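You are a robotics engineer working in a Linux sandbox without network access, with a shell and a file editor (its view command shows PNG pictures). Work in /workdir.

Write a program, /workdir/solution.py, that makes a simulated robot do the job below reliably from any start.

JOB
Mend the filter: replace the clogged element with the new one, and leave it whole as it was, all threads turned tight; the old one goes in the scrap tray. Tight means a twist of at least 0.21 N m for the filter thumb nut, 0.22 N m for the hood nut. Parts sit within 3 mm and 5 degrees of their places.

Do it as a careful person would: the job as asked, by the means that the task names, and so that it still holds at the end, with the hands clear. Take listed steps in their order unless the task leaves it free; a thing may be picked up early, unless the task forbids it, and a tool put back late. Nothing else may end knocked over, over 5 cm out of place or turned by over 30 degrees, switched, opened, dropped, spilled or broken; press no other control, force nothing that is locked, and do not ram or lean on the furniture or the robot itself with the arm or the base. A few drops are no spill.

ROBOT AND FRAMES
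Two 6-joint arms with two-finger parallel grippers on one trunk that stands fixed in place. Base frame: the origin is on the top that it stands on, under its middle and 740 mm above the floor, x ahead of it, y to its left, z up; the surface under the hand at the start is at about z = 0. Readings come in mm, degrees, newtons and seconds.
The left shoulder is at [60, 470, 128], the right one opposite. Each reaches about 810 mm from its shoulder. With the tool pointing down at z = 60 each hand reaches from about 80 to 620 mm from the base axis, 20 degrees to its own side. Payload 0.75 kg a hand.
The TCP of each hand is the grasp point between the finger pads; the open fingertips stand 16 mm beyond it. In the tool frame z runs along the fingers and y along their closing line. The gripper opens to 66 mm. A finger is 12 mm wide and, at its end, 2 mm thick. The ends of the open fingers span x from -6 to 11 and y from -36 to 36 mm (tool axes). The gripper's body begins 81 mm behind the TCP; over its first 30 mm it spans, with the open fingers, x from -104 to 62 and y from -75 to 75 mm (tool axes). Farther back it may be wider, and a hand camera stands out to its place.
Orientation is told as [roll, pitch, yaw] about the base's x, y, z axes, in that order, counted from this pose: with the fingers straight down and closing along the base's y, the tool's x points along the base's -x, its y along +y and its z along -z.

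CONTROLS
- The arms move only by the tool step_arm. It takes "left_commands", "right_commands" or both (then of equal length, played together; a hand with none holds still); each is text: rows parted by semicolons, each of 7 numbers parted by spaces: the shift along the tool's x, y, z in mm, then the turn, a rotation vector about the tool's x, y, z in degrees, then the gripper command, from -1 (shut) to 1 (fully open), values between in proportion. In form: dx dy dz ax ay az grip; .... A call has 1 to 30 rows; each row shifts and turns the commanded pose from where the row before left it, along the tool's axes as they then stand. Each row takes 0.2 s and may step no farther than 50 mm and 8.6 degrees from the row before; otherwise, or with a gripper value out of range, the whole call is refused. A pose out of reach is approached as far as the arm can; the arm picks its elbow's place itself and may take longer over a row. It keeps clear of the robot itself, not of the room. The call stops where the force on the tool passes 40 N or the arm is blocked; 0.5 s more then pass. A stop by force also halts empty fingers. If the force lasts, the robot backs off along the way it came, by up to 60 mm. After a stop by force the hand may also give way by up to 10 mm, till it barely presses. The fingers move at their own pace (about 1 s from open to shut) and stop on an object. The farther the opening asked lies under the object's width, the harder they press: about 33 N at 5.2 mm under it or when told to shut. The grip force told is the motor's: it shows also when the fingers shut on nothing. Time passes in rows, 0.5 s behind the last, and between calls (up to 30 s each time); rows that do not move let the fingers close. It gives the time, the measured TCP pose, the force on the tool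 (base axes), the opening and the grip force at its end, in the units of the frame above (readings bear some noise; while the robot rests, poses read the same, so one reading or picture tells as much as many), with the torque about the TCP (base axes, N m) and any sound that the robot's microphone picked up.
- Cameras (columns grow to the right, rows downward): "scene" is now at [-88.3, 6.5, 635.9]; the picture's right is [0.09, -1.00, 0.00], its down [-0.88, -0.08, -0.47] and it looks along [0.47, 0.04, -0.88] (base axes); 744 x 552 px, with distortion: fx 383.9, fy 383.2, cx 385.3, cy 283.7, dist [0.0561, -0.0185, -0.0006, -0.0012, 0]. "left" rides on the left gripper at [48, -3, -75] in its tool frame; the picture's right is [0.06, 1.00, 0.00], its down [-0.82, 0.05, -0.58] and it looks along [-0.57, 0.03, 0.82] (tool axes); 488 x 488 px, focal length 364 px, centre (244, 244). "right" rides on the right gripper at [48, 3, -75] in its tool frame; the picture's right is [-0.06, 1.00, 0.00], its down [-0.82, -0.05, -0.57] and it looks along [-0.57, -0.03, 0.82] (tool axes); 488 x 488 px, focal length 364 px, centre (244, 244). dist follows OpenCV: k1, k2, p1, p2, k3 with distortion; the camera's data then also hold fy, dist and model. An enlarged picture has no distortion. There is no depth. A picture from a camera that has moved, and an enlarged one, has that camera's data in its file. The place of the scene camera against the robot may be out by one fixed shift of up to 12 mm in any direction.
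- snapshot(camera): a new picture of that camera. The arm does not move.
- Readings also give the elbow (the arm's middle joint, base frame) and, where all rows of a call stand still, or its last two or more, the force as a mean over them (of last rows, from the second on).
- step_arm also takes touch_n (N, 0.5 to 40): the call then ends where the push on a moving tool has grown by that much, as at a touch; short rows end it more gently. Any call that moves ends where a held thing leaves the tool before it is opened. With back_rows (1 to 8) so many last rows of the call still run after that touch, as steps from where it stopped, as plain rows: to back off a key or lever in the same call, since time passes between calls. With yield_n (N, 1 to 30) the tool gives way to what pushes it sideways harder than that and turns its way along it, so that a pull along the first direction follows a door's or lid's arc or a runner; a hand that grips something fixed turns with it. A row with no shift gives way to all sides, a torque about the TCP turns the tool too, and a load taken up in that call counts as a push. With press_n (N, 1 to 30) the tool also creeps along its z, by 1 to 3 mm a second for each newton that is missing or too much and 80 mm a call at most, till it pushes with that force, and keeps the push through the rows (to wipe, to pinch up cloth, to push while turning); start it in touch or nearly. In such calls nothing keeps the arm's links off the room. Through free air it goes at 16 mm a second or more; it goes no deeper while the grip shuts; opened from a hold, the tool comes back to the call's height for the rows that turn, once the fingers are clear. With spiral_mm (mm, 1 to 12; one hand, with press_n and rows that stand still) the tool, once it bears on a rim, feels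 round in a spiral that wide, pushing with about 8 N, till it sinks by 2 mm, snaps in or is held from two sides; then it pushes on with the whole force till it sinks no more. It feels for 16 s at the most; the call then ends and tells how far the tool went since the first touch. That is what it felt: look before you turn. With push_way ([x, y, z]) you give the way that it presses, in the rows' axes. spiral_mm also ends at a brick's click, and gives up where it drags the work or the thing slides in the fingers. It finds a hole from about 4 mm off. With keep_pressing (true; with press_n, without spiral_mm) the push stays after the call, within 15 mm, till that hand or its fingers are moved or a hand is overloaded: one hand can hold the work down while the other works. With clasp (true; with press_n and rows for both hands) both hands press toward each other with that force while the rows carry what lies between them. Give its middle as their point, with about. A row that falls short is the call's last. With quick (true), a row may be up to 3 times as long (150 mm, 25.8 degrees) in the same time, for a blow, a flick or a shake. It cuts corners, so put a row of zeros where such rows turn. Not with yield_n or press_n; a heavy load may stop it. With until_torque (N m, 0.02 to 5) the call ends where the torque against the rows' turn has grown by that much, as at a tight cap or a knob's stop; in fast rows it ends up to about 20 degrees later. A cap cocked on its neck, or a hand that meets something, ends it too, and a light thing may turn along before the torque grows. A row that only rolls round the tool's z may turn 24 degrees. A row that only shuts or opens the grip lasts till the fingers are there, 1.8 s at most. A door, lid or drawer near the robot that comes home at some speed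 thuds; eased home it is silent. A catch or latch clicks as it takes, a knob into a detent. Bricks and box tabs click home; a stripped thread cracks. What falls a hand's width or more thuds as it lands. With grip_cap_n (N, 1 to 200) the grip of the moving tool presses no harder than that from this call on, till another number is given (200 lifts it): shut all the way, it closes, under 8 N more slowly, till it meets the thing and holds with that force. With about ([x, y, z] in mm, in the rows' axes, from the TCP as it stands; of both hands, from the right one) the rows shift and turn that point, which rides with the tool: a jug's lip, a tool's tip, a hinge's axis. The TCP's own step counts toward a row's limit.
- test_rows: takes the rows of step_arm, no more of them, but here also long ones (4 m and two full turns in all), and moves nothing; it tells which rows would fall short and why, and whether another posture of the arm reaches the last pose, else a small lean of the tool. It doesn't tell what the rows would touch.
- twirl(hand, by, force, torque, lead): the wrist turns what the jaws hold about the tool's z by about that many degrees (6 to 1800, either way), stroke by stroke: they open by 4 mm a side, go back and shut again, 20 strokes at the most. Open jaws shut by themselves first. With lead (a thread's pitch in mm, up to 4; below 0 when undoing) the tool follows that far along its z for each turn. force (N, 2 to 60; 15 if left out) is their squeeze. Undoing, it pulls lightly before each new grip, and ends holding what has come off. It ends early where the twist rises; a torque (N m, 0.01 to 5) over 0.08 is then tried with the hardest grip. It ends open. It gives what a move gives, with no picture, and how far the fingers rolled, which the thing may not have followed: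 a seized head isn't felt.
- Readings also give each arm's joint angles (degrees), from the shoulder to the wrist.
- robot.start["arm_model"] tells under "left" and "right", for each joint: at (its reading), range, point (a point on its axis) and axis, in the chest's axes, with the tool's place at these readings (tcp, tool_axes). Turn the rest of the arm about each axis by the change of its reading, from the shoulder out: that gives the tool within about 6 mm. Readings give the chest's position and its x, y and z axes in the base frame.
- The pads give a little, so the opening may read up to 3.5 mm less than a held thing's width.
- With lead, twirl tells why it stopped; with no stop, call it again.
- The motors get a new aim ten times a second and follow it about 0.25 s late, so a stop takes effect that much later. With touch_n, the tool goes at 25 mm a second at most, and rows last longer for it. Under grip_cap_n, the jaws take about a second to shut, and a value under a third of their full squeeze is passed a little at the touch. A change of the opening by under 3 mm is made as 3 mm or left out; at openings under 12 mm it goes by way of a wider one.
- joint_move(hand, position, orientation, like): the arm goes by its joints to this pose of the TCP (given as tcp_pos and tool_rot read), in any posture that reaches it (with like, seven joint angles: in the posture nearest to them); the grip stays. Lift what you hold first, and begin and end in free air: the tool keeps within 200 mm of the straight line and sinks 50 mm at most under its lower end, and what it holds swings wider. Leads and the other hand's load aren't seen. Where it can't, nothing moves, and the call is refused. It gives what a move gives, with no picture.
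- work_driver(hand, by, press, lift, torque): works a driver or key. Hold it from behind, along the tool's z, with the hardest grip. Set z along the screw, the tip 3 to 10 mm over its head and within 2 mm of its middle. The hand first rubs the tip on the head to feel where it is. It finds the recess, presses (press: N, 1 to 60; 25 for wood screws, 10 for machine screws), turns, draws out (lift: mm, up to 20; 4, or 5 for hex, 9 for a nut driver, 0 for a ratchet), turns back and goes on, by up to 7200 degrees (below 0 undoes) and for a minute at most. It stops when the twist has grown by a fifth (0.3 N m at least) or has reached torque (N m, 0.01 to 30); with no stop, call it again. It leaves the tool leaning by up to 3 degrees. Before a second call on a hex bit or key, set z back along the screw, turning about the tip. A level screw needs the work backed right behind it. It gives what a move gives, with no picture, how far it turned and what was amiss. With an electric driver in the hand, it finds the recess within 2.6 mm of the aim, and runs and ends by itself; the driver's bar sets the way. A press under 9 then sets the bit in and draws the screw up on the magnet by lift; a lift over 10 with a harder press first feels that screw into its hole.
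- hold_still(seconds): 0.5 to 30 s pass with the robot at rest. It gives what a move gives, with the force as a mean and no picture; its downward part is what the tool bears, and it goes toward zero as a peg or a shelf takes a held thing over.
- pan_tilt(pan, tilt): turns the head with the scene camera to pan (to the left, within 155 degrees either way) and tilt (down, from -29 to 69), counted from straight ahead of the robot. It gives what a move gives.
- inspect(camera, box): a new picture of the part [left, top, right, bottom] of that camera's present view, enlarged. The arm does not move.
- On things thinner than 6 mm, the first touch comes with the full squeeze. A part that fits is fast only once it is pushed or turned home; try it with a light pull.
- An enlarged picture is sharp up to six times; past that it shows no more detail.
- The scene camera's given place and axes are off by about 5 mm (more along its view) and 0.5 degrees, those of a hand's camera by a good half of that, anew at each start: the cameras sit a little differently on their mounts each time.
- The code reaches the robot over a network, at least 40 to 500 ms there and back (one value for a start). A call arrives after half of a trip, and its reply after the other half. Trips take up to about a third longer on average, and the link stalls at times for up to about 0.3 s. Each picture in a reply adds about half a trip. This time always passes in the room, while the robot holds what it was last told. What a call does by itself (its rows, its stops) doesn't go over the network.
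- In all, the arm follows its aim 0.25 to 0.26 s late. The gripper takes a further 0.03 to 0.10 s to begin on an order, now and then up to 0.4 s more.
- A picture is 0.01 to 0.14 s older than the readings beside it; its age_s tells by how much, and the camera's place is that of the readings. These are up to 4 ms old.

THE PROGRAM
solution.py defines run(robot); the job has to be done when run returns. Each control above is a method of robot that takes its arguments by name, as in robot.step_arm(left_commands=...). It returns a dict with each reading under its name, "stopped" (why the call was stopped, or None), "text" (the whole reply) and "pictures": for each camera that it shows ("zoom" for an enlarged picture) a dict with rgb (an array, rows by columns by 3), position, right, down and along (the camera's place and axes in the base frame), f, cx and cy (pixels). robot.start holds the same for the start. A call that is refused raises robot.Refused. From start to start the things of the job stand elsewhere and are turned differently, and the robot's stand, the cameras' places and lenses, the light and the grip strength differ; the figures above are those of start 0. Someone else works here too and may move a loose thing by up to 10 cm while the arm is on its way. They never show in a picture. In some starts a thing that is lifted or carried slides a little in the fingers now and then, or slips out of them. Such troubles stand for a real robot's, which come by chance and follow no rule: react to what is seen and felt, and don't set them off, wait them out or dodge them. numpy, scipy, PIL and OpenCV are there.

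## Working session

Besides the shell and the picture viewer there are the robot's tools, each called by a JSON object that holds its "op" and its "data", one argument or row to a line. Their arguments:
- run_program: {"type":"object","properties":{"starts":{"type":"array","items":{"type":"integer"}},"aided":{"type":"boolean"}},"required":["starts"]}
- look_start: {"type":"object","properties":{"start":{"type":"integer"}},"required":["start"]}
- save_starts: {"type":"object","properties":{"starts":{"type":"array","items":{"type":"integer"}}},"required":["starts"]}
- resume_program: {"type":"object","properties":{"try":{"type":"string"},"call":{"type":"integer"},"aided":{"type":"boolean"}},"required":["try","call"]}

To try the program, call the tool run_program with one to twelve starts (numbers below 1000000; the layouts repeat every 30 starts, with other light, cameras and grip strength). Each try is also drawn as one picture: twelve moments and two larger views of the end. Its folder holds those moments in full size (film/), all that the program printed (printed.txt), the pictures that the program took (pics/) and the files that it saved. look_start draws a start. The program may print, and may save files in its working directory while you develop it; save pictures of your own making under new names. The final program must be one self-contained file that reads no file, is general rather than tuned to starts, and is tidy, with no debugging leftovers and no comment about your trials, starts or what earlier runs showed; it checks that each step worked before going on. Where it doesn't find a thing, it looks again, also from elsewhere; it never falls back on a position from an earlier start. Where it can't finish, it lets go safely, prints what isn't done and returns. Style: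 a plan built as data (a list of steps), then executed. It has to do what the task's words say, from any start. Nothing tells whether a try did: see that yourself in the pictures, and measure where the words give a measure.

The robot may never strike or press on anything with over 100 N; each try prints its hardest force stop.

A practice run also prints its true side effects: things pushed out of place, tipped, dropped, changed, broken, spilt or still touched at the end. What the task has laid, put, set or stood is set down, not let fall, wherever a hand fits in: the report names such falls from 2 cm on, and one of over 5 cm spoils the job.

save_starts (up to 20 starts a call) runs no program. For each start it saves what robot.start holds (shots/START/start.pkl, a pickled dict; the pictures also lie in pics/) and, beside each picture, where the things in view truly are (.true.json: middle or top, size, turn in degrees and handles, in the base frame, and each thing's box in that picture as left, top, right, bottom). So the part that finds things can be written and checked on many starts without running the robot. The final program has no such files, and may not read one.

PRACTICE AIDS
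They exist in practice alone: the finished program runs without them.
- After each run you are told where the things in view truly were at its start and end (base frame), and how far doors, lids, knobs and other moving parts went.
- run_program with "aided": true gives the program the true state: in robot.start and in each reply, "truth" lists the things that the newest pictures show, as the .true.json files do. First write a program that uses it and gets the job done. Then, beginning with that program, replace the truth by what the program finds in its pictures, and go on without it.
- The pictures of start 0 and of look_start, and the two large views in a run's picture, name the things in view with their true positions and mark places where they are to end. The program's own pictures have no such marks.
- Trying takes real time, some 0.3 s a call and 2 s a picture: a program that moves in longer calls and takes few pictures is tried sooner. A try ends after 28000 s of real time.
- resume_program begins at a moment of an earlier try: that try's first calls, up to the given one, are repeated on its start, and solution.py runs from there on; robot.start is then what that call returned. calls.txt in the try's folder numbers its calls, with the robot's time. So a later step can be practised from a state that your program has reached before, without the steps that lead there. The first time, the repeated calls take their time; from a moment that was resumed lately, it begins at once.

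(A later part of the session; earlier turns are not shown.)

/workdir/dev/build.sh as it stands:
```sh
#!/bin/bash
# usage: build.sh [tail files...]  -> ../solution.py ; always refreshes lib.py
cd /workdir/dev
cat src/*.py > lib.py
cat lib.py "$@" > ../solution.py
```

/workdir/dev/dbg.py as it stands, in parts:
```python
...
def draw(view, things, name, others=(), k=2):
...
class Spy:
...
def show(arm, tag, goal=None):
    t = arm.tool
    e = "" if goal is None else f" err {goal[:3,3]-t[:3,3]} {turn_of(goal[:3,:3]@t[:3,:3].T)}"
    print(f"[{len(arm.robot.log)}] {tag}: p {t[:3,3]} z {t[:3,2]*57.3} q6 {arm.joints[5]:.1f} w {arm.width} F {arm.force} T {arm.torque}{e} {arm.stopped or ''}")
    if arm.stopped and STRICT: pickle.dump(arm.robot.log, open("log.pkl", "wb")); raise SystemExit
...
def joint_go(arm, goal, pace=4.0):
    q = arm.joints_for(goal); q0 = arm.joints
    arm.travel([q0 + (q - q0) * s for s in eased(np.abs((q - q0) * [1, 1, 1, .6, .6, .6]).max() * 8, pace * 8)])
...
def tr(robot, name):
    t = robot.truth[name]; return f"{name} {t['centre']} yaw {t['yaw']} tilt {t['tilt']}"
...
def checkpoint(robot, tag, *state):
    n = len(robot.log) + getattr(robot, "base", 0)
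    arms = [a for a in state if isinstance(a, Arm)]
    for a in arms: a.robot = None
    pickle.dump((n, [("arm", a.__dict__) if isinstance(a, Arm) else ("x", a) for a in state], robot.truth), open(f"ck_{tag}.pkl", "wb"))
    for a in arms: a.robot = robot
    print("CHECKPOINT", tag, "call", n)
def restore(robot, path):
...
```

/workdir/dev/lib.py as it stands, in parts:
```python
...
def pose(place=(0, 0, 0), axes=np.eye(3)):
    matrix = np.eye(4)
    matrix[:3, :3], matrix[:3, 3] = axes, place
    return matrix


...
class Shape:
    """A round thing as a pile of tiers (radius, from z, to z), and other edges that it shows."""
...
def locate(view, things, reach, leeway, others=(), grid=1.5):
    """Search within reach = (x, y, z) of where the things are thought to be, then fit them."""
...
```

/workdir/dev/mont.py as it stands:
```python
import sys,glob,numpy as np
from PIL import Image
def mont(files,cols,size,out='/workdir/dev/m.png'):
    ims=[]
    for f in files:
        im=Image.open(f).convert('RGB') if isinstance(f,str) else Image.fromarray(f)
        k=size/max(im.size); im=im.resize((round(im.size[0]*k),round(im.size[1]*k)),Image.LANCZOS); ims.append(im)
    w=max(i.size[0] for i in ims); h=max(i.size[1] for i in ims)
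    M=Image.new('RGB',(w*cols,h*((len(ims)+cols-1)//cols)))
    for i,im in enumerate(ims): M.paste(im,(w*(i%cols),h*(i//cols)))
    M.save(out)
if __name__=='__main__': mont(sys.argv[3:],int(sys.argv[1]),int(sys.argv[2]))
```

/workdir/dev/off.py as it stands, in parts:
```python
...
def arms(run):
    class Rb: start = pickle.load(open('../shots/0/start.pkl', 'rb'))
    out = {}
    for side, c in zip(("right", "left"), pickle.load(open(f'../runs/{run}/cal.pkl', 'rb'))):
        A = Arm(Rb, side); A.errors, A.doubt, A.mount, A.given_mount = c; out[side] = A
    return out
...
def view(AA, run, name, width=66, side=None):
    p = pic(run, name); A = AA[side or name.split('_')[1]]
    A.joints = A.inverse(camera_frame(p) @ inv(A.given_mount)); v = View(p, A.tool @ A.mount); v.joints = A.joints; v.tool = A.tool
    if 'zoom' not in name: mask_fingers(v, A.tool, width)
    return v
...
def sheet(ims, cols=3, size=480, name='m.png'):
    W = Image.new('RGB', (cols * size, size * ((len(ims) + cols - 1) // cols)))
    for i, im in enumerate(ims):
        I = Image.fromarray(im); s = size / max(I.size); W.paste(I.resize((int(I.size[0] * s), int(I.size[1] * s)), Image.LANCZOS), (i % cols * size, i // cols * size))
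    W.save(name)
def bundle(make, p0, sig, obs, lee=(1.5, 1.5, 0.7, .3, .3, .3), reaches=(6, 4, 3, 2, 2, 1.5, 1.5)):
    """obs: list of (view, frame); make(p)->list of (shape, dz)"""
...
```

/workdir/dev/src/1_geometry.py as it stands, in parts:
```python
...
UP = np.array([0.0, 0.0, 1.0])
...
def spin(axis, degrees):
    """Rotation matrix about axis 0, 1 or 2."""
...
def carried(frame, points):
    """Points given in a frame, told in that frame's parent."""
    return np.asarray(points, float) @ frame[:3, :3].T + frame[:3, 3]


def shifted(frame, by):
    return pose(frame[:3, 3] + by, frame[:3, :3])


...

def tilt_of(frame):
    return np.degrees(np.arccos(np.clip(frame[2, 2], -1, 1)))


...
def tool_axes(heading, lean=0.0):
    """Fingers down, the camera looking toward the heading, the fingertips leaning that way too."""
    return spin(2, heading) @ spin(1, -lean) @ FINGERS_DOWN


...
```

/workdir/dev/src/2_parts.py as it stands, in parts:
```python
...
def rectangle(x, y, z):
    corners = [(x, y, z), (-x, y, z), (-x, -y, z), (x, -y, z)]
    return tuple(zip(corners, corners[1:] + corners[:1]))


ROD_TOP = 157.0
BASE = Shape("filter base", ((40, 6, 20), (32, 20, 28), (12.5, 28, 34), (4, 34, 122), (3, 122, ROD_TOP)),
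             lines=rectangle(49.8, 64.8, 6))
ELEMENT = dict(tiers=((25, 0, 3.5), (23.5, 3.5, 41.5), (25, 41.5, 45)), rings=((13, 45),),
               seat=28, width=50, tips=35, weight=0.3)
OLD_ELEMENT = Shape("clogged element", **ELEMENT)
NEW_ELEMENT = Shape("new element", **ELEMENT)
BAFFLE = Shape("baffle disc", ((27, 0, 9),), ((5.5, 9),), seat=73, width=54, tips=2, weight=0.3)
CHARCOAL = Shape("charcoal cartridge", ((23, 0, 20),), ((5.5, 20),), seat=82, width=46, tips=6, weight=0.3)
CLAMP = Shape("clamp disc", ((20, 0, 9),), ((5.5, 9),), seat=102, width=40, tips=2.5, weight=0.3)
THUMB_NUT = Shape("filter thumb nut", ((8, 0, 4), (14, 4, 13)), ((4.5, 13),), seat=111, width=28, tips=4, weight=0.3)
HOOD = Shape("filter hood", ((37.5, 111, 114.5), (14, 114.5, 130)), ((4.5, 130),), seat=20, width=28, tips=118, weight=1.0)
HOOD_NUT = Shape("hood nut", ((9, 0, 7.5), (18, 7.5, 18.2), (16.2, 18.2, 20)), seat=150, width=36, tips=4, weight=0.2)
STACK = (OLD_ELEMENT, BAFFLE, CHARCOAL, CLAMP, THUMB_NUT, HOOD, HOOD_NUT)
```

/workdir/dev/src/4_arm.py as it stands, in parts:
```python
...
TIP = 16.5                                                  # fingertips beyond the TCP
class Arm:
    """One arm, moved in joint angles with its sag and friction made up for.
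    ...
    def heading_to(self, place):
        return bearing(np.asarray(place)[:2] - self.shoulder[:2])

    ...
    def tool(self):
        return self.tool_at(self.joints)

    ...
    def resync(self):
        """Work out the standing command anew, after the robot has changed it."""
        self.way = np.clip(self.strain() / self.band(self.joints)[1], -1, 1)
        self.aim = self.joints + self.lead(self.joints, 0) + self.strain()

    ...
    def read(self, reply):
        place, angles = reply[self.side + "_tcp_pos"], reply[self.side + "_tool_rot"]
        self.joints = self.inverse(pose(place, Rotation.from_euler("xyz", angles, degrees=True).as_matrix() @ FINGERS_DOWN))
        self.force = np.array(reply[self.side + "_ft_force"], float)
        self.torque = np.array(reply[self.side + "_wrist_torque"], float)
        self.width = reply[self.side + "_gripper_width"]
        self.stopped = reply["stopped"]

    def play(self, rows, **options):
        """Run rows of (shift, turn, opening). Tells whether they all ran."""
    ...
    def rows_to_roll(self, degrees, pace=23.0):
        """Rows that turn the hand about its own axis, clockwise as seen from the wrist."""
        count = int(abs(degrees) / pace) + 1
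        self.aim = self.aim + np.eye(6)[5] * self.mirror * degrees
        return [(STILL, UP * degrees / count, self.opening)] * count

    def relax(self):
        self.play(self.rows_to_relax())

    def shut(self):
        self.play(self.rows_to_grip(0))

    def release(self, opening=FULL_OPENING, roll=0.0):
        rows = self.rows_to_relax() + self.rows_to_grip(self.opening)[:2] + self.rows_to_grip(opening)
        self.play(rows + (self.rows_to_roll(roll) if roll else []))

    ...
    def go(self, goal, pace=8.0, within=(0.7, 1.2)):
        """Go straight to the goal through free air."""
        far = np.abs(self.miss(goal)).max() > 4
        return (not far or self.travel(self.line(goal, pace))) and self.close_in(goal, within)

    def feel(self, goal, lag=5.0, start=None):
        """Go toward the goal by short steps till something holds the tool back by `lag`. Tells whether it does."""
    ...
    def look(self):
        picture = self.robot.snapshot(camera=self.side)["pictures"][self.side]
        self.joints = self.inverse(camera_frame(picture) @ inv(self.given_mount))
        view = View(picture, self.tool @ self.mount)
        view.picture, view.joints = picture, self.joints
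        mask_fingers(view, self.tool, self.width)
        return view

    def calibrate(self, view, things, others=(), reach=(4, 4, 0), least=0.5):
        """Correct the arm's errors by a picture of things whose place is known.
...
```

View /workdir/dev/m.png

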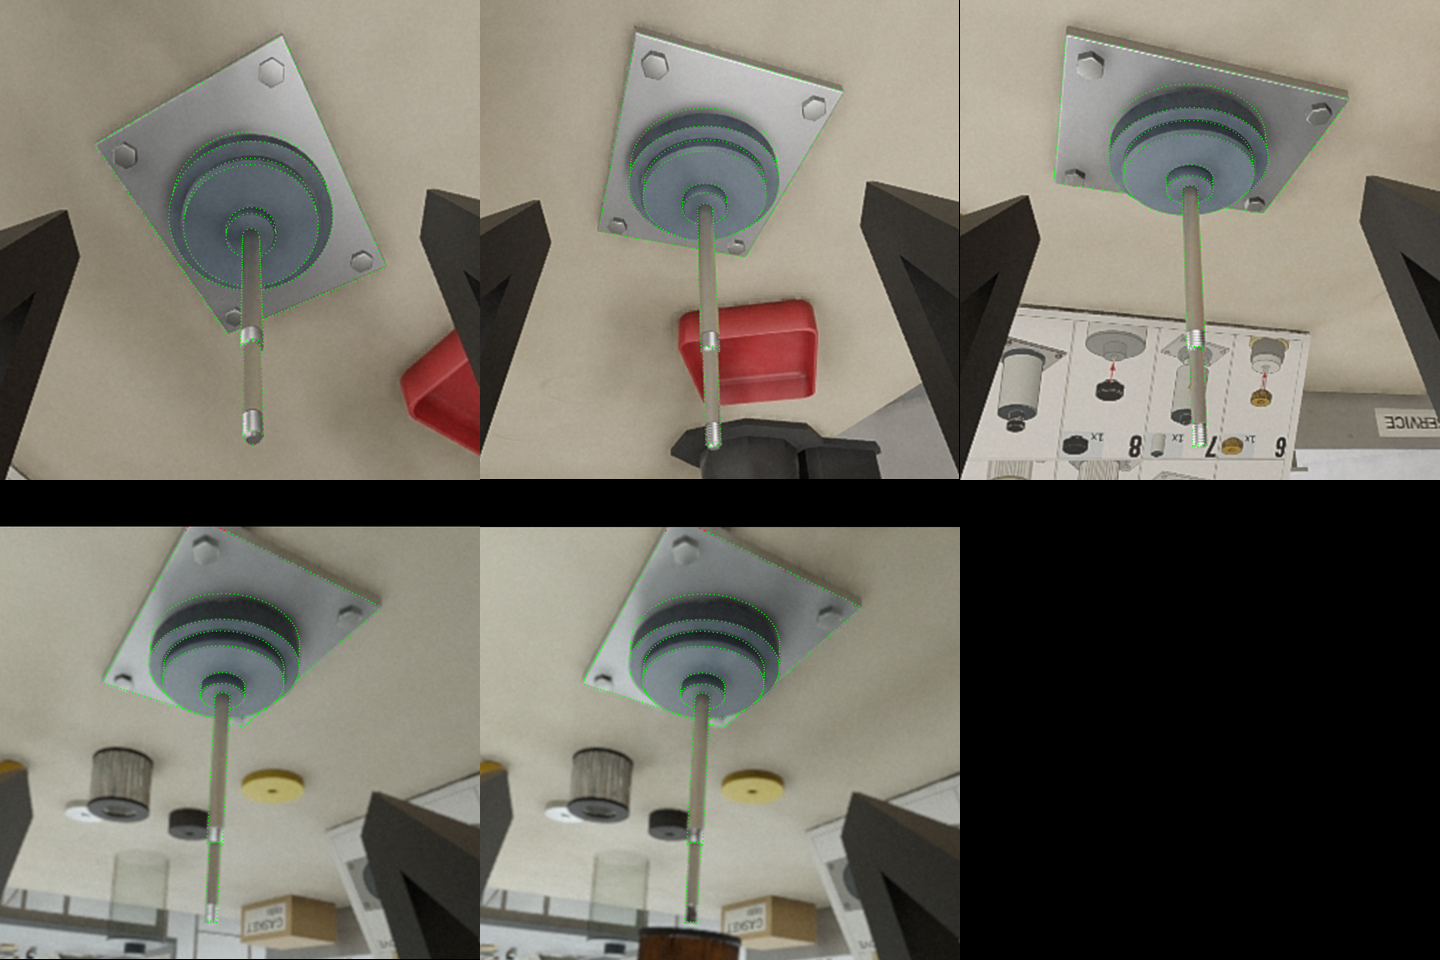

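```bash
cd /workdir/dev && cat > c2.py <<'E'
from off import *
R='017_start0'; AA=arms(R); ims=[]
P=lambda x,y,z=0:pose((x,y,z)); lee=(2,2,.5,.3,.3,.3)
V=lambda n,w=66:view(AA,R,n,w)
print('thumb'); ims+=bundle(lambda p:[(Shape('t',((p[0],p[1],p[2]),),((p[3],p[2]),)),0)],[14,3,13,5],[.3,2,1,1],[(V('285_right'),P(190,-229)),(V('288_right'),P(190,-229)),(V('267_left'),P(270,0,118))][:2],lee)
print('clamp'); ims+=bundle(lambda p:[(Shape('t',((p[0],0,p[1]),),((p[2],p[1]),)),0)],[20,9,5],[.3,.5,1],[(V('320_right'),P(269,-290)),(V('323_right'),P(269,-290)),(V('296_right'),P(270,0,102))],lee)
print('charcoal'); ims+=bundle(lambda p:[(Shape('t',((p[0],0,p[1]),),((p[2],p[1]),)),0)],[23,20,5],[.3,.5,1],[(V('359_right'),P(369,-251)),(V('362_right'),P(369,-251))],lee)
print('baffle'); ims+=bundle(lambda p:[(Shape('t',((p[0],0,p[1]),),((p[2],p[1]),)),0)],[27,9,5],[.3,.5,1],[(V('406_right'),P(393,-138)),(V('409_right'),P(393,-138))],lee)
print('element'); ims+=bundle(lambda p:[(Shape('t',((p[0],0,p[1]),(p[2],p[1],p[3]-p[1]),(p[0],p[3]-p[1],p[3])),((p[4],p[3]),)),0)],[25,3,23.5,45,13],[.3,1,1,.5,1],[(V('448_right'),P(109,-237)),(V('451_right'),P(109,-237)),(V('288_right'),P(269,-170))],lee)
sheet(ims,4,370)
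E
python3 c2.py; ls ../runs/015_start0/pics/*.png | sed 's/.*\///' | tr '\n' ' '
```

```text
thumb
dims [13.73  2.62 12.91  5.21] 
  +- [0.11 0.84 0.73 0.08] inl 0.9361702127659575
[[-0.01 -0.2   0.05 -0.03 -0.01 -0.  ]
 [-0.19 -0.31 -0.1  -0.01 -0.   -0.  ]]
clamp
dims [19.99  8.57  4.72] 
  +- [0.07 0.31 0.1 ] inl 0.7617977528089888
[[ 0.51 -1.09  0.15  0.04 -0.14  0.  ]
 [ 0.98 -0.82 -0.16  0.    0.04 -0.  ]
 [-0.35 -0.65  0.03  0.02  0.01 -0.  ]]
charcoal
dims [23.07 19.32  4.61] 
  +- [0.1  0.3  0.08] inl 0.9572649572649573
[[ 0.65 -0.35  0.32  0.14 -0.22  0.  ]
 [ 0.54 -0.32 -0.26  0.06 -0.12  0.  ]]
baffle
dims [27.11  8.25  4.57] 
  +- [0.1  0.25 0.09] inl 0.9103260869565217
[[ 0.61  0.06  0.26  0.12 -0.12  0.  ]
 [ 0.43  0.15 -0.14  0.02 -0.03  0.  ]]
element
dims [25.07  2.86 24.49 44.06 12.65] 
  +- [0.07 0.1  0.07 0.16 0.07] inl 0.7814345991561181
[[ 0.69 -0.89  0.36  0.1  -0.08 -0.  ]
 [ 0.38 -0.88 -0.28  0.08 -0.05  0.  ]
 [ 0.78 -0.1  -0.    0.11 -0.1   0.  ]]
000_left.png 000_right.png 000_scene.png 004_left.png 008_right.png 012_left.png 016_left.png 020_left.png 024_left.png 031_right.png 035_right.png 039_right.png 043_right.png 047_right.png 065_left.png 067_left.png 075_left.png 077_left.png 089_left.png 092_left.png 099_left.png 102_left.png 109_left.png 111_left.png 120_left.png 122_left.png 130_left.png 132_left.png 135_right.png 136_zoom.png 137_left.png 146_right.png 149_right.png 152_left.png 153_zoom.png 154_zoom.png 157_right.png 160_right.png 161_left.png 166_right.png 167_zoom.png 168_left.png 176_right.png 180_right.png 182_left.png 183_zoom.png 184_zoom.png 193_left.png 195_left.png 196_zoom.png 
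```

View /workdir/dev/m.png

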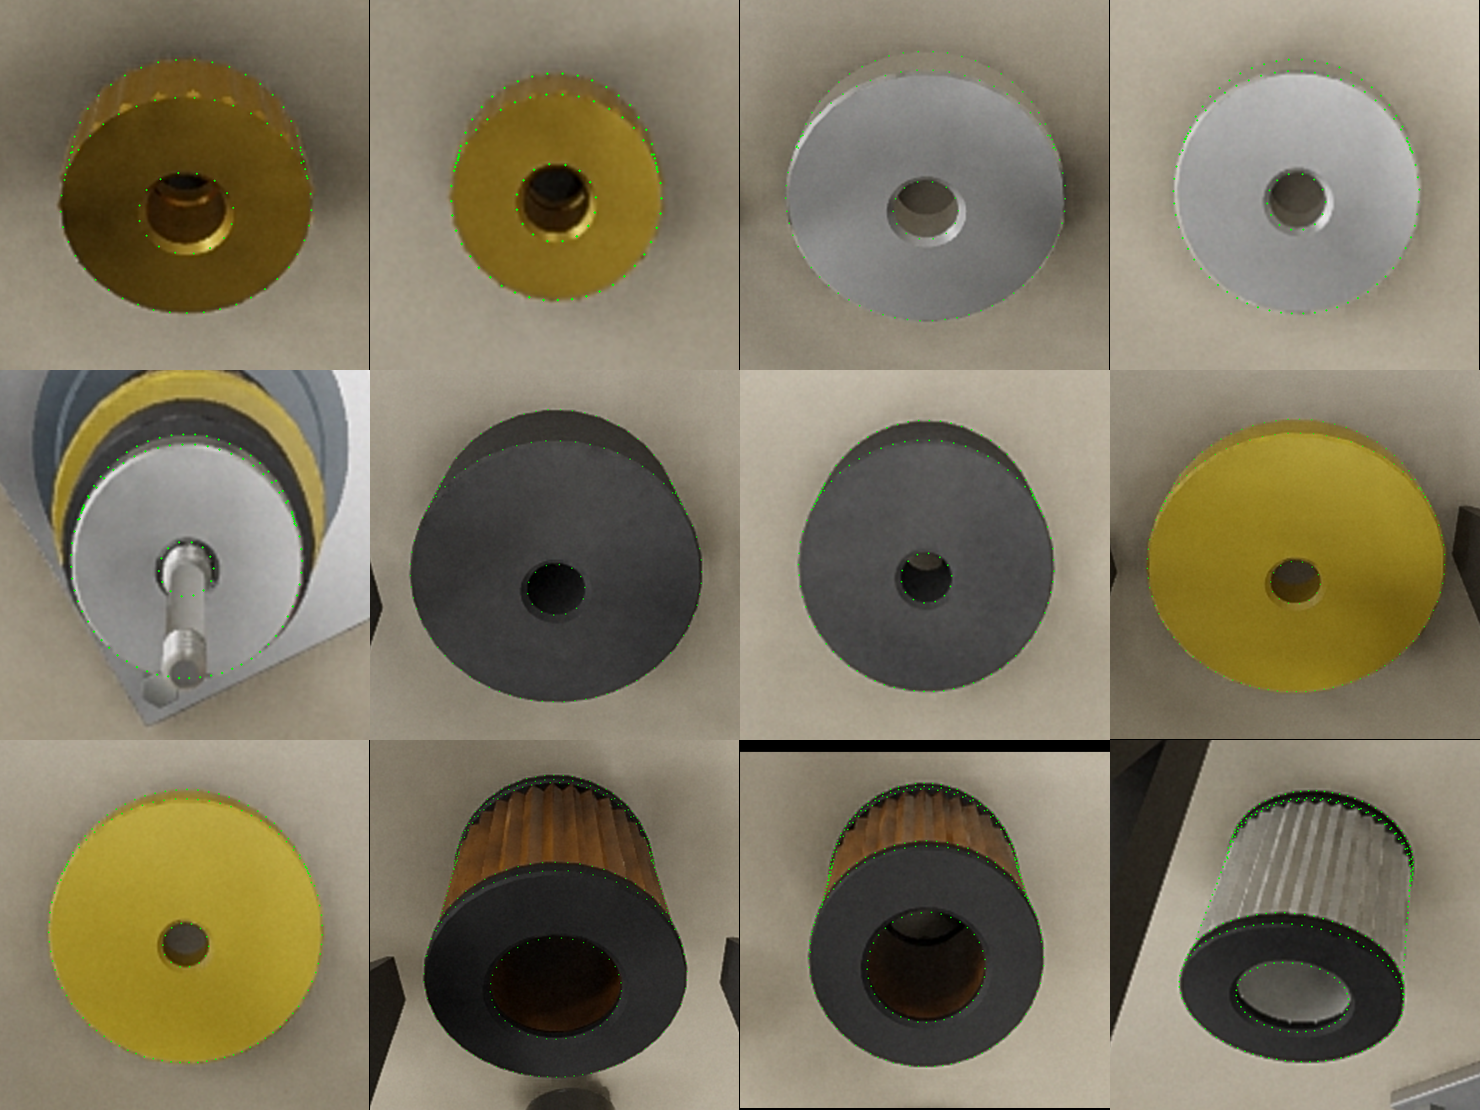

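```bash
cd /workdir/dev && python3 - <<'E'
s=open('src/2_parts.py').read()
a=s.index("ROD_TOP = ")
s=s[:a]+'''ROD_TOP = 157.0
SPIGOT_TOP = 35.0
BASE = Shape("filter base", ((40, 6, 20), (32.1, 20, 28), (11.7, 28, 34.7), (4, 34.7, 116.6), (2.9, 116.6, 156)),
             lines=rectangle(49.8, 65, 6))
ELEMENT = dict(tiers=((25, 0.4, 3), (24.4, 3, 41.4), (25, 41.4, 44.5)), rings=((12.65, 44.2),),
               seat=28, width=50, tips=34, weight=0.3)
OLD_ELEMENT = Shape("clogged element", **ELEMENT)
NEW_ELEMENT = Shape("new element", **ELEMENT)
BAFFLE = Shape("baffle disc", ((27, 0.4, 8.5),), ((4.6, 8.3),), seat=73, width=54, tips=2.5, weight=0.3)
CHARCOAL = Shape("charcoal cartridge", ((23, 0.4, 19.6),), ((4.6, 19.3),), seat=82, width=46, tips=6, weight=0.3)
CLAMP = Shape("clamp disc", ((20, 0.4, 8.6),), ((4.7, 8.4),), seat=102, width=40, tips=2.5, weight=0.3)
THUMB_NUT = Shape("filter thumb nut", ((8, 0, 3.3), (13.8, 3.3, 13.6)), ((5.2, 13.6),), seat=111, width=28, tips=4, weight=0.3)
HOOD = Shape("filter hood", ((37.5, 111, 114.5), (14, 114.5, 130)), ((4.5, 130),), seat=20, width=28, tips=118, weight=1.0)
HOOD_NUT = Shape("hood nut", ((9, 0, 7.5), (18, 7.5, 18.2), (16.2, 18.2, 20)), seat=150, width=36, tips=6, weight=0.2)
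STACK = (OLD_ELEMENT, BAFFLE, CHARCOAL, CLAMP, THUMB_NUT, HOOD, HOOD_NUT)

'''
open('src/2_parts.py','w').write(s)
s=open('src/1_geometry.py').read()
s=s.replace('''def tilt_of(frame):''','''def squared(frame, toward):
    """The frame spun about its own z till its y points as nearly as it can that way."""
    x = np.cross(toward, frame[:3, 2])
    x /= norm(x)
    return pose(frame[:3, 3], np.c_[x, np.cross(frame[:3, 2], x), frame[:3, 2]])


def tilt_of(frame):''')
open('src/1_geometry.py','w').write(s)
E
tail -3 ../runs/017_start0/calls.txt | cut -c1-150
cat > x6.py <<'E'
STRICT = False
def grip_of(shape, lean=0, ahead=2.0):
    R = tool_axes(0, lean)
    return pose(shape.tips * UP - R @ [ahead, 0, TIP], R)
def at(place, heading): return pose(place, spin(2, heading))
def in_hand(A, shape, grip, tag=""):
    v = A.look(); frame = v.frame; v.frame = A.mount
    move, share = locate(v, [(shape, inv(grip))], (3, 0, 3), (2, 0.4, 2, 0.7, 3, 0.01), grid=1.0)
    held = squared(move @ inv(grip), [0, 1, 0]); draw(v, [(shape, held)], "hand" + tag); v.frame = frame
    g = inv(held); print("  in hand", round(share, 2), "tips", carried(g, [2, 0, TIP]), "z", g[:3, 2] * 57.3)
    return v, g
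def fetch(robot, A, shape, spot, lean, heading=None, ahead=2.0):
    grip = grip_of(shape, lean, ahead); place = np.r_[spot, 0.]; h = A.heading_to(place) if heading is None else heading
    g = at(place, h) @ grip
    A.go(shifted(A.tool, max(200 - A.tool[2, 3], 0) * UP), 12, (3, 3))
    joint_go(A, shifted(g, (205 - g[2, 3]) * UP)); 
    for up, reach in ((55, 12), (18, 3)):
        A.go(shifted(g, up * UP), 12, (2, 3)); A.relax(); v = A.look()
        move, share = locate(v, [(shape, pose(place))], (reach, reach, 0), (3, 3, 1, 0.3, 0.3, 0.01)); place = carried(move, place)
        print("  seen", round(share, 2), place, tr(robot, shape.name)); g = at(place, h) @ grip
    A.go(g, 5); show(A, "at", g); A.shut(); show(A, "shut", g); A.load = shape.weight
    A.go(shifted(A.tool, 25 * UP), 6, (3, 3)); A.relax()
    return in_hand(A, shape, grip)[1]
def over_rod(robot, A, L, shape, grip, F, on, h):
    g = at(F + (ROD_TOP + 12) * UP, h) @ grip
    A.go(shifted(A.tool, (g[2, 3] + 3 - A.tool[2, 3]) * UP), 12, (3, 3)); joint_go(A, shifted(g, 3 * UP), 3); A.go(g, 6, (1.5, 2)); A.relax()
    v, grip = in_hand(A, shape, grip); things = [(BASE, pose(F))] + [(s, pose(F + s.seat * UP)) for s in on]
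    t0 = A.tool; share = A.calibrate(v, things, [(shape, A.tool @ inv(grip))]); print("  cal", round(share, 2), (A.tool - t0)[:3, 3]); draw(v, things, "cal", [(shape, A.tool @ inv(grip))])
    g = at(F + (ROD_TOP + 4) * UP, h) @ grip; A.go(g, 4); show(A, "over rod", g); L.look(); print("  ", tr(robot, shape.name))
    return grip
def part(A, grip): return (A.tool @ inv(grip))[:3, 3]
def put_on(robot, A, L, shape, grip, F, on, h):
    grip = over_rod(robot, A, L, shape, grip, F, on, h); G = lambda z: at(F + z * UP, h) @ grip
    if shape is NEW_ELEMENT:
        A.go(G(SPIGOT_TOP + 6), 8); A.relax(); v, grip = in_hand(A, shape, grip); A.go(G(SPIGOT_TOP + 4), 4); show(A, "over spigot", G(SPIGOT_TOP + 4))
    print(A.feel(G(shape.seat - 15), 6, G(part(A, grip)[2])), part(A, grip)); show(A, "down", G(shape.seat)); L.look(); print("  ", tr(robot, shape.name))
    return grip
def leave(robot, A, L, shape):
    A.release(min(shape.width + 16, 66)); A.load = 0; show(A, "released"); L.look(); print("  ", tr(robot, shape.name))
    A.go(shifted(A.tool, (195 - A.tool[2, 3]) * UP), 10, (3, 3)); A.release()
def run(robot):
    robot = Spy(robot); robot.base = 465
    A, L = Arm.__new__(Arm), Arm.__new__(Arm)
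    for a, b, c in zip((A, L), pickle.load(open("/workdir/runs/017_start0/ck_element.pkl", "rb"))[1], pickle.load(open("/workdir/runs/017_start0/cal.pkl", "rb"))):
        a.__dict__.update(b[1]); a.robot = robot; a.slack = np.ones(6); a.load = 0; a.opening = 66.
        a.read(robot.hold_still(seconds=0.5)); a.resync()
    F = np.array([270., 0, 0]); h = A.heading_to(F); on = []
    for shape, spot in ((NEW_ELEMENT, (269, -170)), (BAFFLE, (393, -138)), (CHARCOAL, (369, -251)), (CLAMP, (269, -290)), (THUMB_NUT, (190, -229))):
        print("=======", shape.name)
        grip = fetch(robot, A, shape, spot, 28 if shape is NEW_ELEMENT else 0, ahead=0.7 if shape is THUMB_NUT else 2)
        if shape is THUMB_NUT:
            grip = put_on(robot, A, L, shape, grip, F, on, h + 160); checkpoint(robot, "nut", A, L, F, grip); break
        put_on(robot, A, L, shape, grip, F, on, h); leave(robot, A, L, shape); on.append(shape)
    pickle.dump(robot.log, open("log.pkl", "wb"))
E
./build.sh dbg.py x6.py
```

```text
413 797.9 s step_arm
414 799.0 s step_arm
415 799.4 s snapshot
```

```bash
cd /workdir/dev && sed -i 's/robot.base = 465/robot.base = 415/' x6.py && ./build.sh dbg.py x6.py
```

```text
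(no output)
```

{"op": "resume_program", "data": {
  "try": "017_start0",
  "call": 415,
  "aided": true
}}

```text
start 0: the program ran to its end; ended at 1179 s after 222 calls; force stops 0; side effects: mist nut is still touched; picture: runs/020_start0/film.png
truly, at the start (base frame, mm): new element middle [269.0, -170.0, 23.0], turned -55.0 degrees; baffle disc middle [270.0, 0.0, 78.0], turned -90.0 degrees; charcoal cartridge middle [270.0, 0.0, 92.0], turned -90.0 degrees; filter hood middle [270.0, 0.0, 85.0], turned -90.0 degrees; hood nut middle [270.0, 0.0, 160.0], turned -90.0 degrees; clogged element middle [270.0, 0.0, 51.0], turned -90.0 degrees; scrap tray top [167.0, 188.0, 4.0], turned -63.0 degrees; scrap tray middle [167.0, 188.0, 15.0], turned -63.0 degrees; filter leaflet middle [611.0, -2.0, 133.0], turned -93.0 degrees
truly, at the end (base frame, mm): new element middle [270.0, 1.0, 51.0], turned -44.0 degrees; baffle disc middle [270.0, 0.0, 78.0], turned -96.0 degrees; charcoal cartridge middle [271.0, 0.0, 92.0], turned -90.0 degrees; clamp disc middle [270.0, -1.0, 107.0], turned -98.0 degrees; filter hood middle [382.0, -429.0, 65.0], turned -149.0 degrees; filter thumb nut middle [270.0, 0.0, 126.0], turned -19.0 degrees; hood nut middle [130.0, -146.0, 10.0], turned -166.0 degrees; clogged element middle [110.0, -237.0, 23.0], turned -80.0 degrees; scrap tray top [167.0, 188.0, 4.0], turned -63.0 degrees; scrap tray middle [167.0, 188.0, 15.0], turned -63.0 degrees; filter leaflet middle [611.0, -2.0, 133.0], turned -93.0 degrees
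t 0
======= clamp disc
  seen 0.66 [ 270.22 -290.58   -0.43] clamp disc [269.0, -290.0, 5.0] yaw -121.0 tilt 0
  seen 0.72 [ 269.7  -290.64    0.12] clamp disc [269.0, -290.0, 5.0] yaw -121.0 tilt 0
[158] at: p [ 271.23 -289.56   18.77] z [  0.22  -0.02 -57.3 ] q6 -0.8 w 65.5 F [2.8 0.9 3.8] T [ 0.05  0.04 -0.01] err [-0.02  0.23  0.35] [0.02 0.22 0.06] 
[159] shut: p [ 270.83 -289.86   18.47] z [  0.22  -0.02 -57.3 ] q6 -1.0 w 38.0 F [3.  1.1 6.8] T [0.04 0.14 0.04] err [0.38 0.53 0.65] [ 0.02  0.22 -0.14] 
  in hand 0.81 tips [-0.91  0.06  2.39] z [ -0.58  -0.03 -57.3 ]
  in hand 0.68 tips [-2.17  0.1   3.96] z [ -0.68   0.01 -57.3 ]
  cal 0.74 [-0.    0.02  0.04]
[173] over rod: p [270.1   -0.29 182.32] z [ -0.29  -0.82 -57.29] q6 -0.7 w 38.0 F [-1.8 -2.6 -8.5] T [ 0.13  0.02 -0.02] err [-0.18  0.36 -0.89] [ 0.2  -0.    0.06] 
   clamp disc [270.0, -2.0, 168.0] yaw -97.0 tilt 1
True [270.59   0.43 100.19]
[184] down: p [270.48   0.26 120.63] z [ -0.23   0.03 -57.3 ] q6 -0.9 w 37.7 F [ 6.7 15.5 21.2] T [-0.48  0.14  0.01] err [-0.56 -0.2   1.81] [-0.65  0.06  0.03] 
   clamp disc [270.0, -1.0, 107.0] yaw -97.0 tilt 0
[186] released: p [270.48   0.17 120.64] z [ -0.13  -0.01 -57.3 ] q6 -0.8 w 55.7 F [4.4 8.1 0.4] T [0.08 0.04 0.  ] 
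   clamp disc [270.0, -1.0, 107.0] yaw -98.0 tilt 0
======= filter thumb nut
  seen 0.94 [ 189.55 -229.25   -0.77] filter thumb nut [190.0, -229.0, 7.0] yaw -178.0 tilt 0
  seen 0.96 [ 190.04 -229.     -0.96] filter thumb nut [190.0, -229.0, 7.0] yaw -178.0 tilt 0
[199] at: p [ 191.01 -228.37   19.42] z [ -0.01  -0.16 -57.3 ] q6 -1.1 w 65.8 F [0.5 1.8 7.1] T [-0.34  0.18  0.05] err [-0.64 -0.01  0.12] [ 0.16 -0.01 -0.11] 
[200] shut: p [ 190.81 -228.67   19.12] z [ -0.01  -0.16 -57.3 ] q6 -1.1 w 26.9 F [ 2.   0.7 11.6] T [-0.21  0.27  0.01] err [-0.44  0.29  0.42] [ 0.16 -0.01 -0.11] 
  in hand 0.96 tips [-1.89  0.06  3.08] z [  0.22   0.07 -57.3 ]
  in hand 0.9 tips [-2.1   0.1   3.35] z [ -0.14   0.07 -57.3 ]
  cal 0.62 [0.05 0.15 0.14]
[211] over rod: p [269.87  -0.08 180.71] z [  0.09   0.1  -57.3 ] q6 -160.7 w 26.9 F [ 0.5 -1.5 -6.4] T [-0.25  0.09 -0.02] err [0.23 0.07 0.13] [-0.05 -0.05  0.01] 
   filter thumb nut [271.0, 2.0, 169.0] yaw -13.0 tilt 0
True [269.72  -0.48 118.29]
[221] down: p [269.73  -0.5  138.14] z [  0.39   0.1  -57.3 ] q6 -160.8 w 26.9 F [ 5.8 11.7 20. ] T [-0.47  0.26  0.03] err [ 0.37  0.5  -7.29] [-0.05  0.24 -0.18] 
   filter thumb nut [270.0, 0.0, 126.0] yaw -19.0 tilt 0
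CHECKPOINT nut call 637
```

```bash
cd /workdir/dev && head -42 ../runs/020_start0/printed.txt | cut -c1-200; python3 mont.py 4 400 $(ls ../runs/020_start0/d*.jpg | head -12)
```

```text
======= new element
  seen 0.84 [ 269.27 -170.31    0.31] new element [269.0, -170.0, 23.0] yaw -55.0 tilt 0
  seen 0.77 [ 269.47 -170.09    0.55] new element [269.0, -170.0, 23.0] yaw -55.0 tilt 0
[14] at: p [ 266.63 -175.08   50.59] z [ 15.35  22.1  -50.59] q6 -2.4 w 66.0 F [-7.9 -7.  -1. ] T [ 0.21 -0.22  0.  ] err [-0.57  0.08 -0.53] [ 0.02  0.04 -0.16] 
[15] shut: p [ 267.99 -174.66   51.31] z [ 15.58  22.27 -50.45] q6 -2.3 w 48.1 F [-4.8 -6.1  0.1] T [ 0.24 -0.28  0.03] err [-1.94 -0.34 -1.25] [-0.23  0.21  0.03] 
  in hand 0.82 tips [ 1.01  0.07 34.42] z [ 26.72   0.18 -50.69]
  in hand 0.8 tips [ 1.    0.1  34.43] z [ 26.71   0.17 -50.69]
  cal 0.65 [ 0.02 -0.01  0.  ]
[28] over rod: p [267.84  -4.23 210.75] z [ 10.71  24.49 -50.68] q6 -1.0 w 48.1 F [ -7.7 -12.6  -8.3] T [ 0.34 -0.23 -0.05] err [ 0.1  -0.25  0.21] [-0.05 -0.07  0.07] 
   new element [270.0, 1.0, 182.0] yaw -44.0 tilt 0
  in hand 0.78 tips [ 1.04  0.06 34.42] z [ 26.77   0.17 -50.66]
[41] over spigot: p [267.68  -4.29  87.91] z [ 10.9   24.42 -50.68] q6 -1.0 w 48.1 F [ 4.2 10.5  2.6] T [-0.44  0.08  0.09] err [ 0.31 -0.17  1.03] [ 0.1   0.15 -0.  ] 
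True [270.83   0.8   28.94]
[44] down: p [268.7   -4.15  78.83] z [ 10.88  25.   -50.4 ] q6 -1.7 w 48.1 F [-0.9 -1.9 16. ] T [-0.4   0.24  0.08] err [-0.71 -0.32 -0.89] [-0.55  0.14 -0.  ] 
   new element [270.0, 1.0, 51.0] yaw -44.0 tilt 0
[46] released: p [268.78  -4.13  79.04] z [ 11.01  25.04 -50.35] q6 -1.5 w 66.0 F [ 0.2  1.5 -1.9] T [ 0.08  0.02 -0.03] 
   new element [270.0, 1.0, 51.0] yaw -44.0 tilt 0
======= baffle disc
  seen 0.98 [ 394.61 -137.48    0.17] baffle disc [394.0, -137.0, 5.0] yaw -117.0 tilt 0
  seen 0.97 [ 394.51 -137.59    0.35] baffle disc [394.0, -137.0, 5.0] yaw -117.0 tilt 0
[60] at: p [ 396.17 -135.91   19.46] z [  0.03  -0.16 -57.3 ] q6 -0.7 w 66.0 F [-11.9 -11.2   0.2] T [ 0.34 -0.21 -0.01] err [-0.24 -0.26 -0.11] [0.16 0.03 0.02] 
[61] shut: p [ 396.26 -135.31   20.07] z [  0.1   -0.09 -57.3 ] q6 -0.7 w 51.5 F [-0.1 -1.5  4.2] T [-0.33  0.31  0.  ] err [-0.34 -0.87 -0.72] [0.09 0.1  0.02] 
  in hand 0.93 tips [ 0.32 -0.05  2.84] z [ -0.34  -0.35 -57.3 ]
  in hand 0.84 tips [ 0.32 -0.03  2.91] z [ -0.51  -0.56 -57.3 ]
  cal 0.83 [ 0.04 -0.06 -0.03]
[74] over rod: p [270.47   1.91 180.39] z [  0.11  -1.01 -57.29] q6 -0.9 w 51.5 F [ 1.   0.1 -8.4] T [0.23 0.01 0.04] err [ 0.42  0.4  -0.  ] [ 0.32 -0.2  -0.23] 
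   baffle disc [270.0, 0.0, 165.0] yaw -96.0 tilt 1
True [269.41   0.12  73.34]
[89] down: p [270.23   2.36  92.74] z [  0.44  -0.49 -57.3 ] q6 -0.9 w 51.5 F [ 5.6  9.6 20.6] T [-0.4   0.37  0.09] err [ 0.65 -0.06 -0.35] [-0.19  0.13 -0.52] 
   baffle disc [269.0, 0.0, 78.0] yaw -96.0 tilt 0
[91] released: p [269.83   2.56  92.85] z [  0.48  -0.39 -57.3 ] q6 -0.8 w 66.0 F [-0.2 -1.4 -0.9] T [-0.03  0.05  0.03] 
   baffle disc [270.0, 0.0, 78.0] yaw -96.0 tilt 0
======= charcoal cartridge
  seen 0.94 [ 369.16 -251.34   -0.22] charcoal cartridge [368.0, -251.0, 10.0] yaw -121.0 tilt 0
  seen 0.97 [ 369.08 -251.41    0.08] charcoal cartridge [368.0, -251.0, 10.0] yaw -121.0 tilt 0
[104] at: p [ 370.72 -250.94   21.95] z [ -0.1   -0.12 -57.3 ] q6 -0.5 w 66.0 F [2.8 2.5 4.8] T [-0.24  0.3   0.  ] err [-0.    0.69  0.63] [ 0.12 -0.1   0.35] 
[105] shut: p [ 370.6  -251.04   21.05] z [ -0.08   0.02 -57.3 ] q6 -0.6 w 44.6 F [-5.1 -3.6  2.6] T [ 0.29 -0.45 -0.02] err [0.11 0.79 1.53] [-0.02 -0.08  0.34] 
  in hand 0.93 tips [-0.48  0.02  4.18] z [ -0.43  -0.01 -57.3 ]
  in hand 0.85 tips [-0.49  0.04  4.11] z [  1.32   0.08 -57.28]
  cal 0.81 [0.11 0.02 0.05]
[122] over rod: p [270.04   1.22 182.52] z [  0.57   1.85 -57.27] q6 -1.0 w 44.6 F [ 4.5  6.5 -0.8] T [-0.39  0.08  0.02] err [ 0.41 -0.19 -0.87] [-0.61  0.1  -0.19] 
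   charcoal cartridge [270.0, 0.0, 172.0] yaw -90.0 tilt 2
```

View /workdir/dev/m.png

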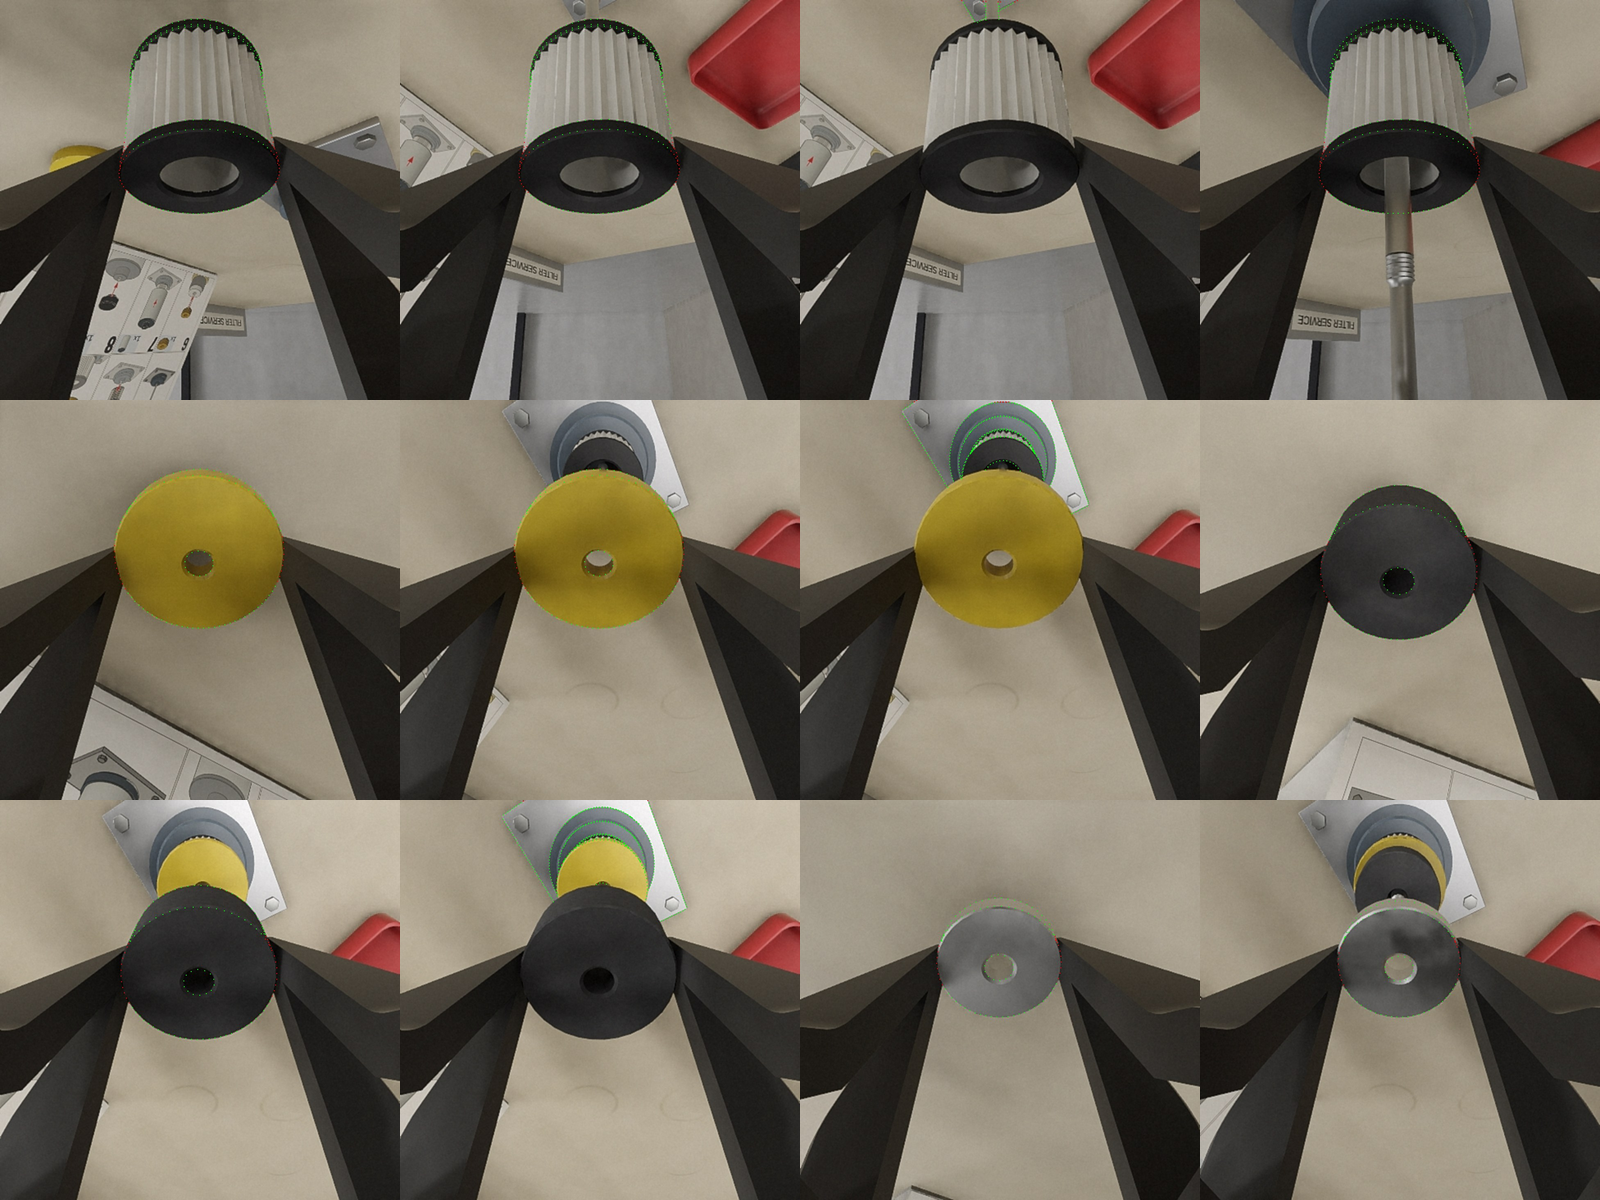

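```bash
cd /workdir/dev && python3 - <<'E'
s=open('x6.py').read()
s=s[:s.index('def run(')]
open('x6lib.py','w').write(s)
open('x7.py','w').write('''
def tz(A): return A.torque @ A.tool[:3, 2]
def text(robot):
    t = robot.last["text"]; return [l for l in t.split("\\n") if not l.startswith(("left_", "right_", "clock", "chest", "head", "truth"))]
def run(robot):
    robot = Spy(robot)
    A, L, F, grip = restore(robot, "/workdir/runs/020_start0/ck_nut.pkl"); h = A.heading_to(F); shape = THUMB_NUT
    grip0 = grip_of(shape, 0, 0.7)
    for k in range(5):
        A.play(A.rows_to_roll(320, 16)); L.look(); print(k, "turned", part(A, grip), "tz %.2f" % tz(A), A.force, tr(robot, shape.name), robot.truth[shape.name]["foot_top_z"], text(robot))
        z = part(A, grip)[2]; held = A.feel(shifted(A.tool, 14 * UP), 5); print("  held", held, part(A, grip))
        if not held: A.feel(at(F + 105 * UP, h - 160) @ grip, 6); return
        A.release(shape.width + 20, -320); grip = grip0
        z = robot.truth[shape.name]["foot_top_z"][0]
        A.go(at(F + z * UP, h + 160) @ grip, 5); A.shut(); A.relax()
        if z <= 113: break
    checkpoint(robot, "near", A, L, F, grip)
    for k in range(60):
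        big = tz(A) > -0.1 and abs(tz(A)) < 0.1
        A.play(A.rows_to_roll(12 if big else 3, 6)); L.look()
        print("q6 %.1f tz %.2f" % (A.joints[5], tz(A)), robot.truth[shape.name]["yaw"], robot.truth[shape.name]["foot_top_z"][0], text(robot) or "")
        if A.joints[5] > 150: break
''')
E
./build.sh dbg.py x6lib.py x7.py
```

```text
(no output)
```

{"op": "resume_program", "data": {
  "try": "020_start0",
  "call": 637,
  "aided": true
}}

```text
start 0: the program ran to its end; ended at 1331 s after 102 calls; force stops 0; side effects: mist nut is still touched; picture: runs/021_start0/film.png
truly, at the start (base frame, mm): new element middle [269.0, -170.0, 23.0], turned -55.0 degrees; baffle disc middle [270.0, 0.0, 78.0], turned -90.0 degrees; charcoal cartridge middle [270.0, 0.0, 92.0], turned -90.0 degrees; filter hood middle [270.0, 0.0, 85.0], turned -90.0 degrees; hood nut middle [270.0, 0.0, 160.0], turned -90.0 degrees; clogged element middle [270.0, 0.0, 51.0], turned -90.0 degrees; scrap tray top [167.0, 188.0, 4.0], turned -63.0 degrees; scrap tray middle [167.0, 188.0, 15.0], turned -63.0 degrees; filter leaflet middle [611.0, -2.0, 133.0], turned -93.0 degrees
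truly, at the end (base frame, mm): new element middle [270.0, 1.0, 51.0], turned -44.0 degrees; baffle disc middle [270.0, 0.0, 78.0], turned -96.0 degrees; charcoal cartridge middle [271.0, 0.0, 92.0], turned -94.0 degrees; clamp disc middle [270.0, -1.0, 107.0], turned -98.0 degrees; filter hood middle [382.0, -429.0, 65.0], turned -149.0 degrees; filter thumb nut middle [270.0, 0.0, 119.0], turned -127.0 degrees; hood nut middle [130.0, -146.0, 10.0], turned -166.0 degrees; clogged element middle [110.0, -237.0, 23.0], turned -80.0 degrees; scrap tray top [167.0, 188.0, 4.0], turned -63.0 degrees; scrap tray middle [167.0, 188.0, 15.0], turned -63.0 degrees; filter leaflet middle [611.0, -2.0, 133.0], turned -93.0 degrees
allow a turn about the tool's z of: [310.0, -30.0]"]
q6 -124.8 tz -0.05 153.0 113.0 ["right joints allow a turn about the tool's z of: [300.0, -50.0]"]
q6 -113.0 tz -0.06 141.0 113.0 ["right joints allow a turn about the tool's z of: [280.0, -60.0]"]
q6 -100.8 tz -0.04 129.0 113.0 ["right joints allow a turn about the tool's z of: [270.0, -70.0]"]
q6 -89.0 tz -0.07 117.0 113.0 ["right joints allow a turn about the tool's z of: [260.0, -80.0]"]
q6 -76.8 tz -0.03 105.0 113.0 ["right joints allow a turn about the tool's z of: [250.0, -90.0]"]
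q6 -64.7 tz -0.06 93.0 113.0 ["right joints allow a turn about the tool's z of: [240.0, -110.0]"]
q6 -52.7 tz -0.06 81.0 113.0 ["right joints allow a turn about the tool's z of: [220.0, -120.0]"]
q6 -40.7 tz -0.01 68.0 113.0 ["right joints allow a turn about the tool's z of: [210.0, -130.0]"]
q6 -28.7 tz -0.06 56.0 113.0 ["right joints allow a turn about the tool's z of: [200.0, -140.0]"]
q6 -16.8 tz -0.02 44.0 113.0 ["right joints allow a turn about the tool's z of: [190.0, -150.0]"]
q6 -4.9 tz -0.04 32.0 113.0 ["right joints allow a turn about the tool's z of: [180.0, -170.0]"]
q6 7.2 tz -0.04 20.0 113.0 ["right joints allow a turn about the tool's z of: [160.0, -180.0]"]
q6 19.3 tz -0.05 8.0 113.0 ["right joints allow a turn about the tool's z of: [150.0, -190.0]"]
q6 31.2 tz -0.02 -4.0 113.0 ["right joints allow a turn about the tool's z of: [140.0, -200.0]"]
q6 43.2 tz -0.04 -16.0 113.0 ["right joints allow a turn about the tool's z of: [130.0, -210.0]"]
q6 55.0 tz -0.07 -28.0 113.0 ["right joints allow a turn about the tool's z of: [120.0, -230.0]"]
q6 67.1 tz -0.06 -40.0 113.0 ["right joints allow a turn about the tool's z of: [100.0, -240.0]"]
q6 79.4 tz -0.07 -52.0 113.0 ["right joints allow a turn about the tool's z of: [90.0, -250.0]"]
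q6 91.2 tz -0.10 -64.0 112.0 ["right joints allow a turn about the tool's z of: [80.0, -260.0]"]
q6 94.5 tz -0.07 -67.0 112.0 ["right joints allow a turn about the tool's z of: [80.0, -270.0]"]
q6 106.3 tz -0.05 -79.0 112.0 ["right joints allow a turn about the tool's z of: [60.0, -280.0]"]
q6 118.1 tz -0.04 -91.0 112.0 ["right joints allow a turn about the tool's z of: [50.0, -290.0]"]
q6 130.0 tz -0.03 -103.0 112.0 ["right joints allow a turn about the tool's z of: [40.0, -300.0]"]
q6 142.2 tz -0.01 -115.0 112.0 ["right joints allow a turn about the tool's z of: [30.0, -310.0]"]
q6 154.2 tz -0.03 -127.0 112.0 ["right joints allow a turn about the tool's z of: [20.0, -330.0]"]
```

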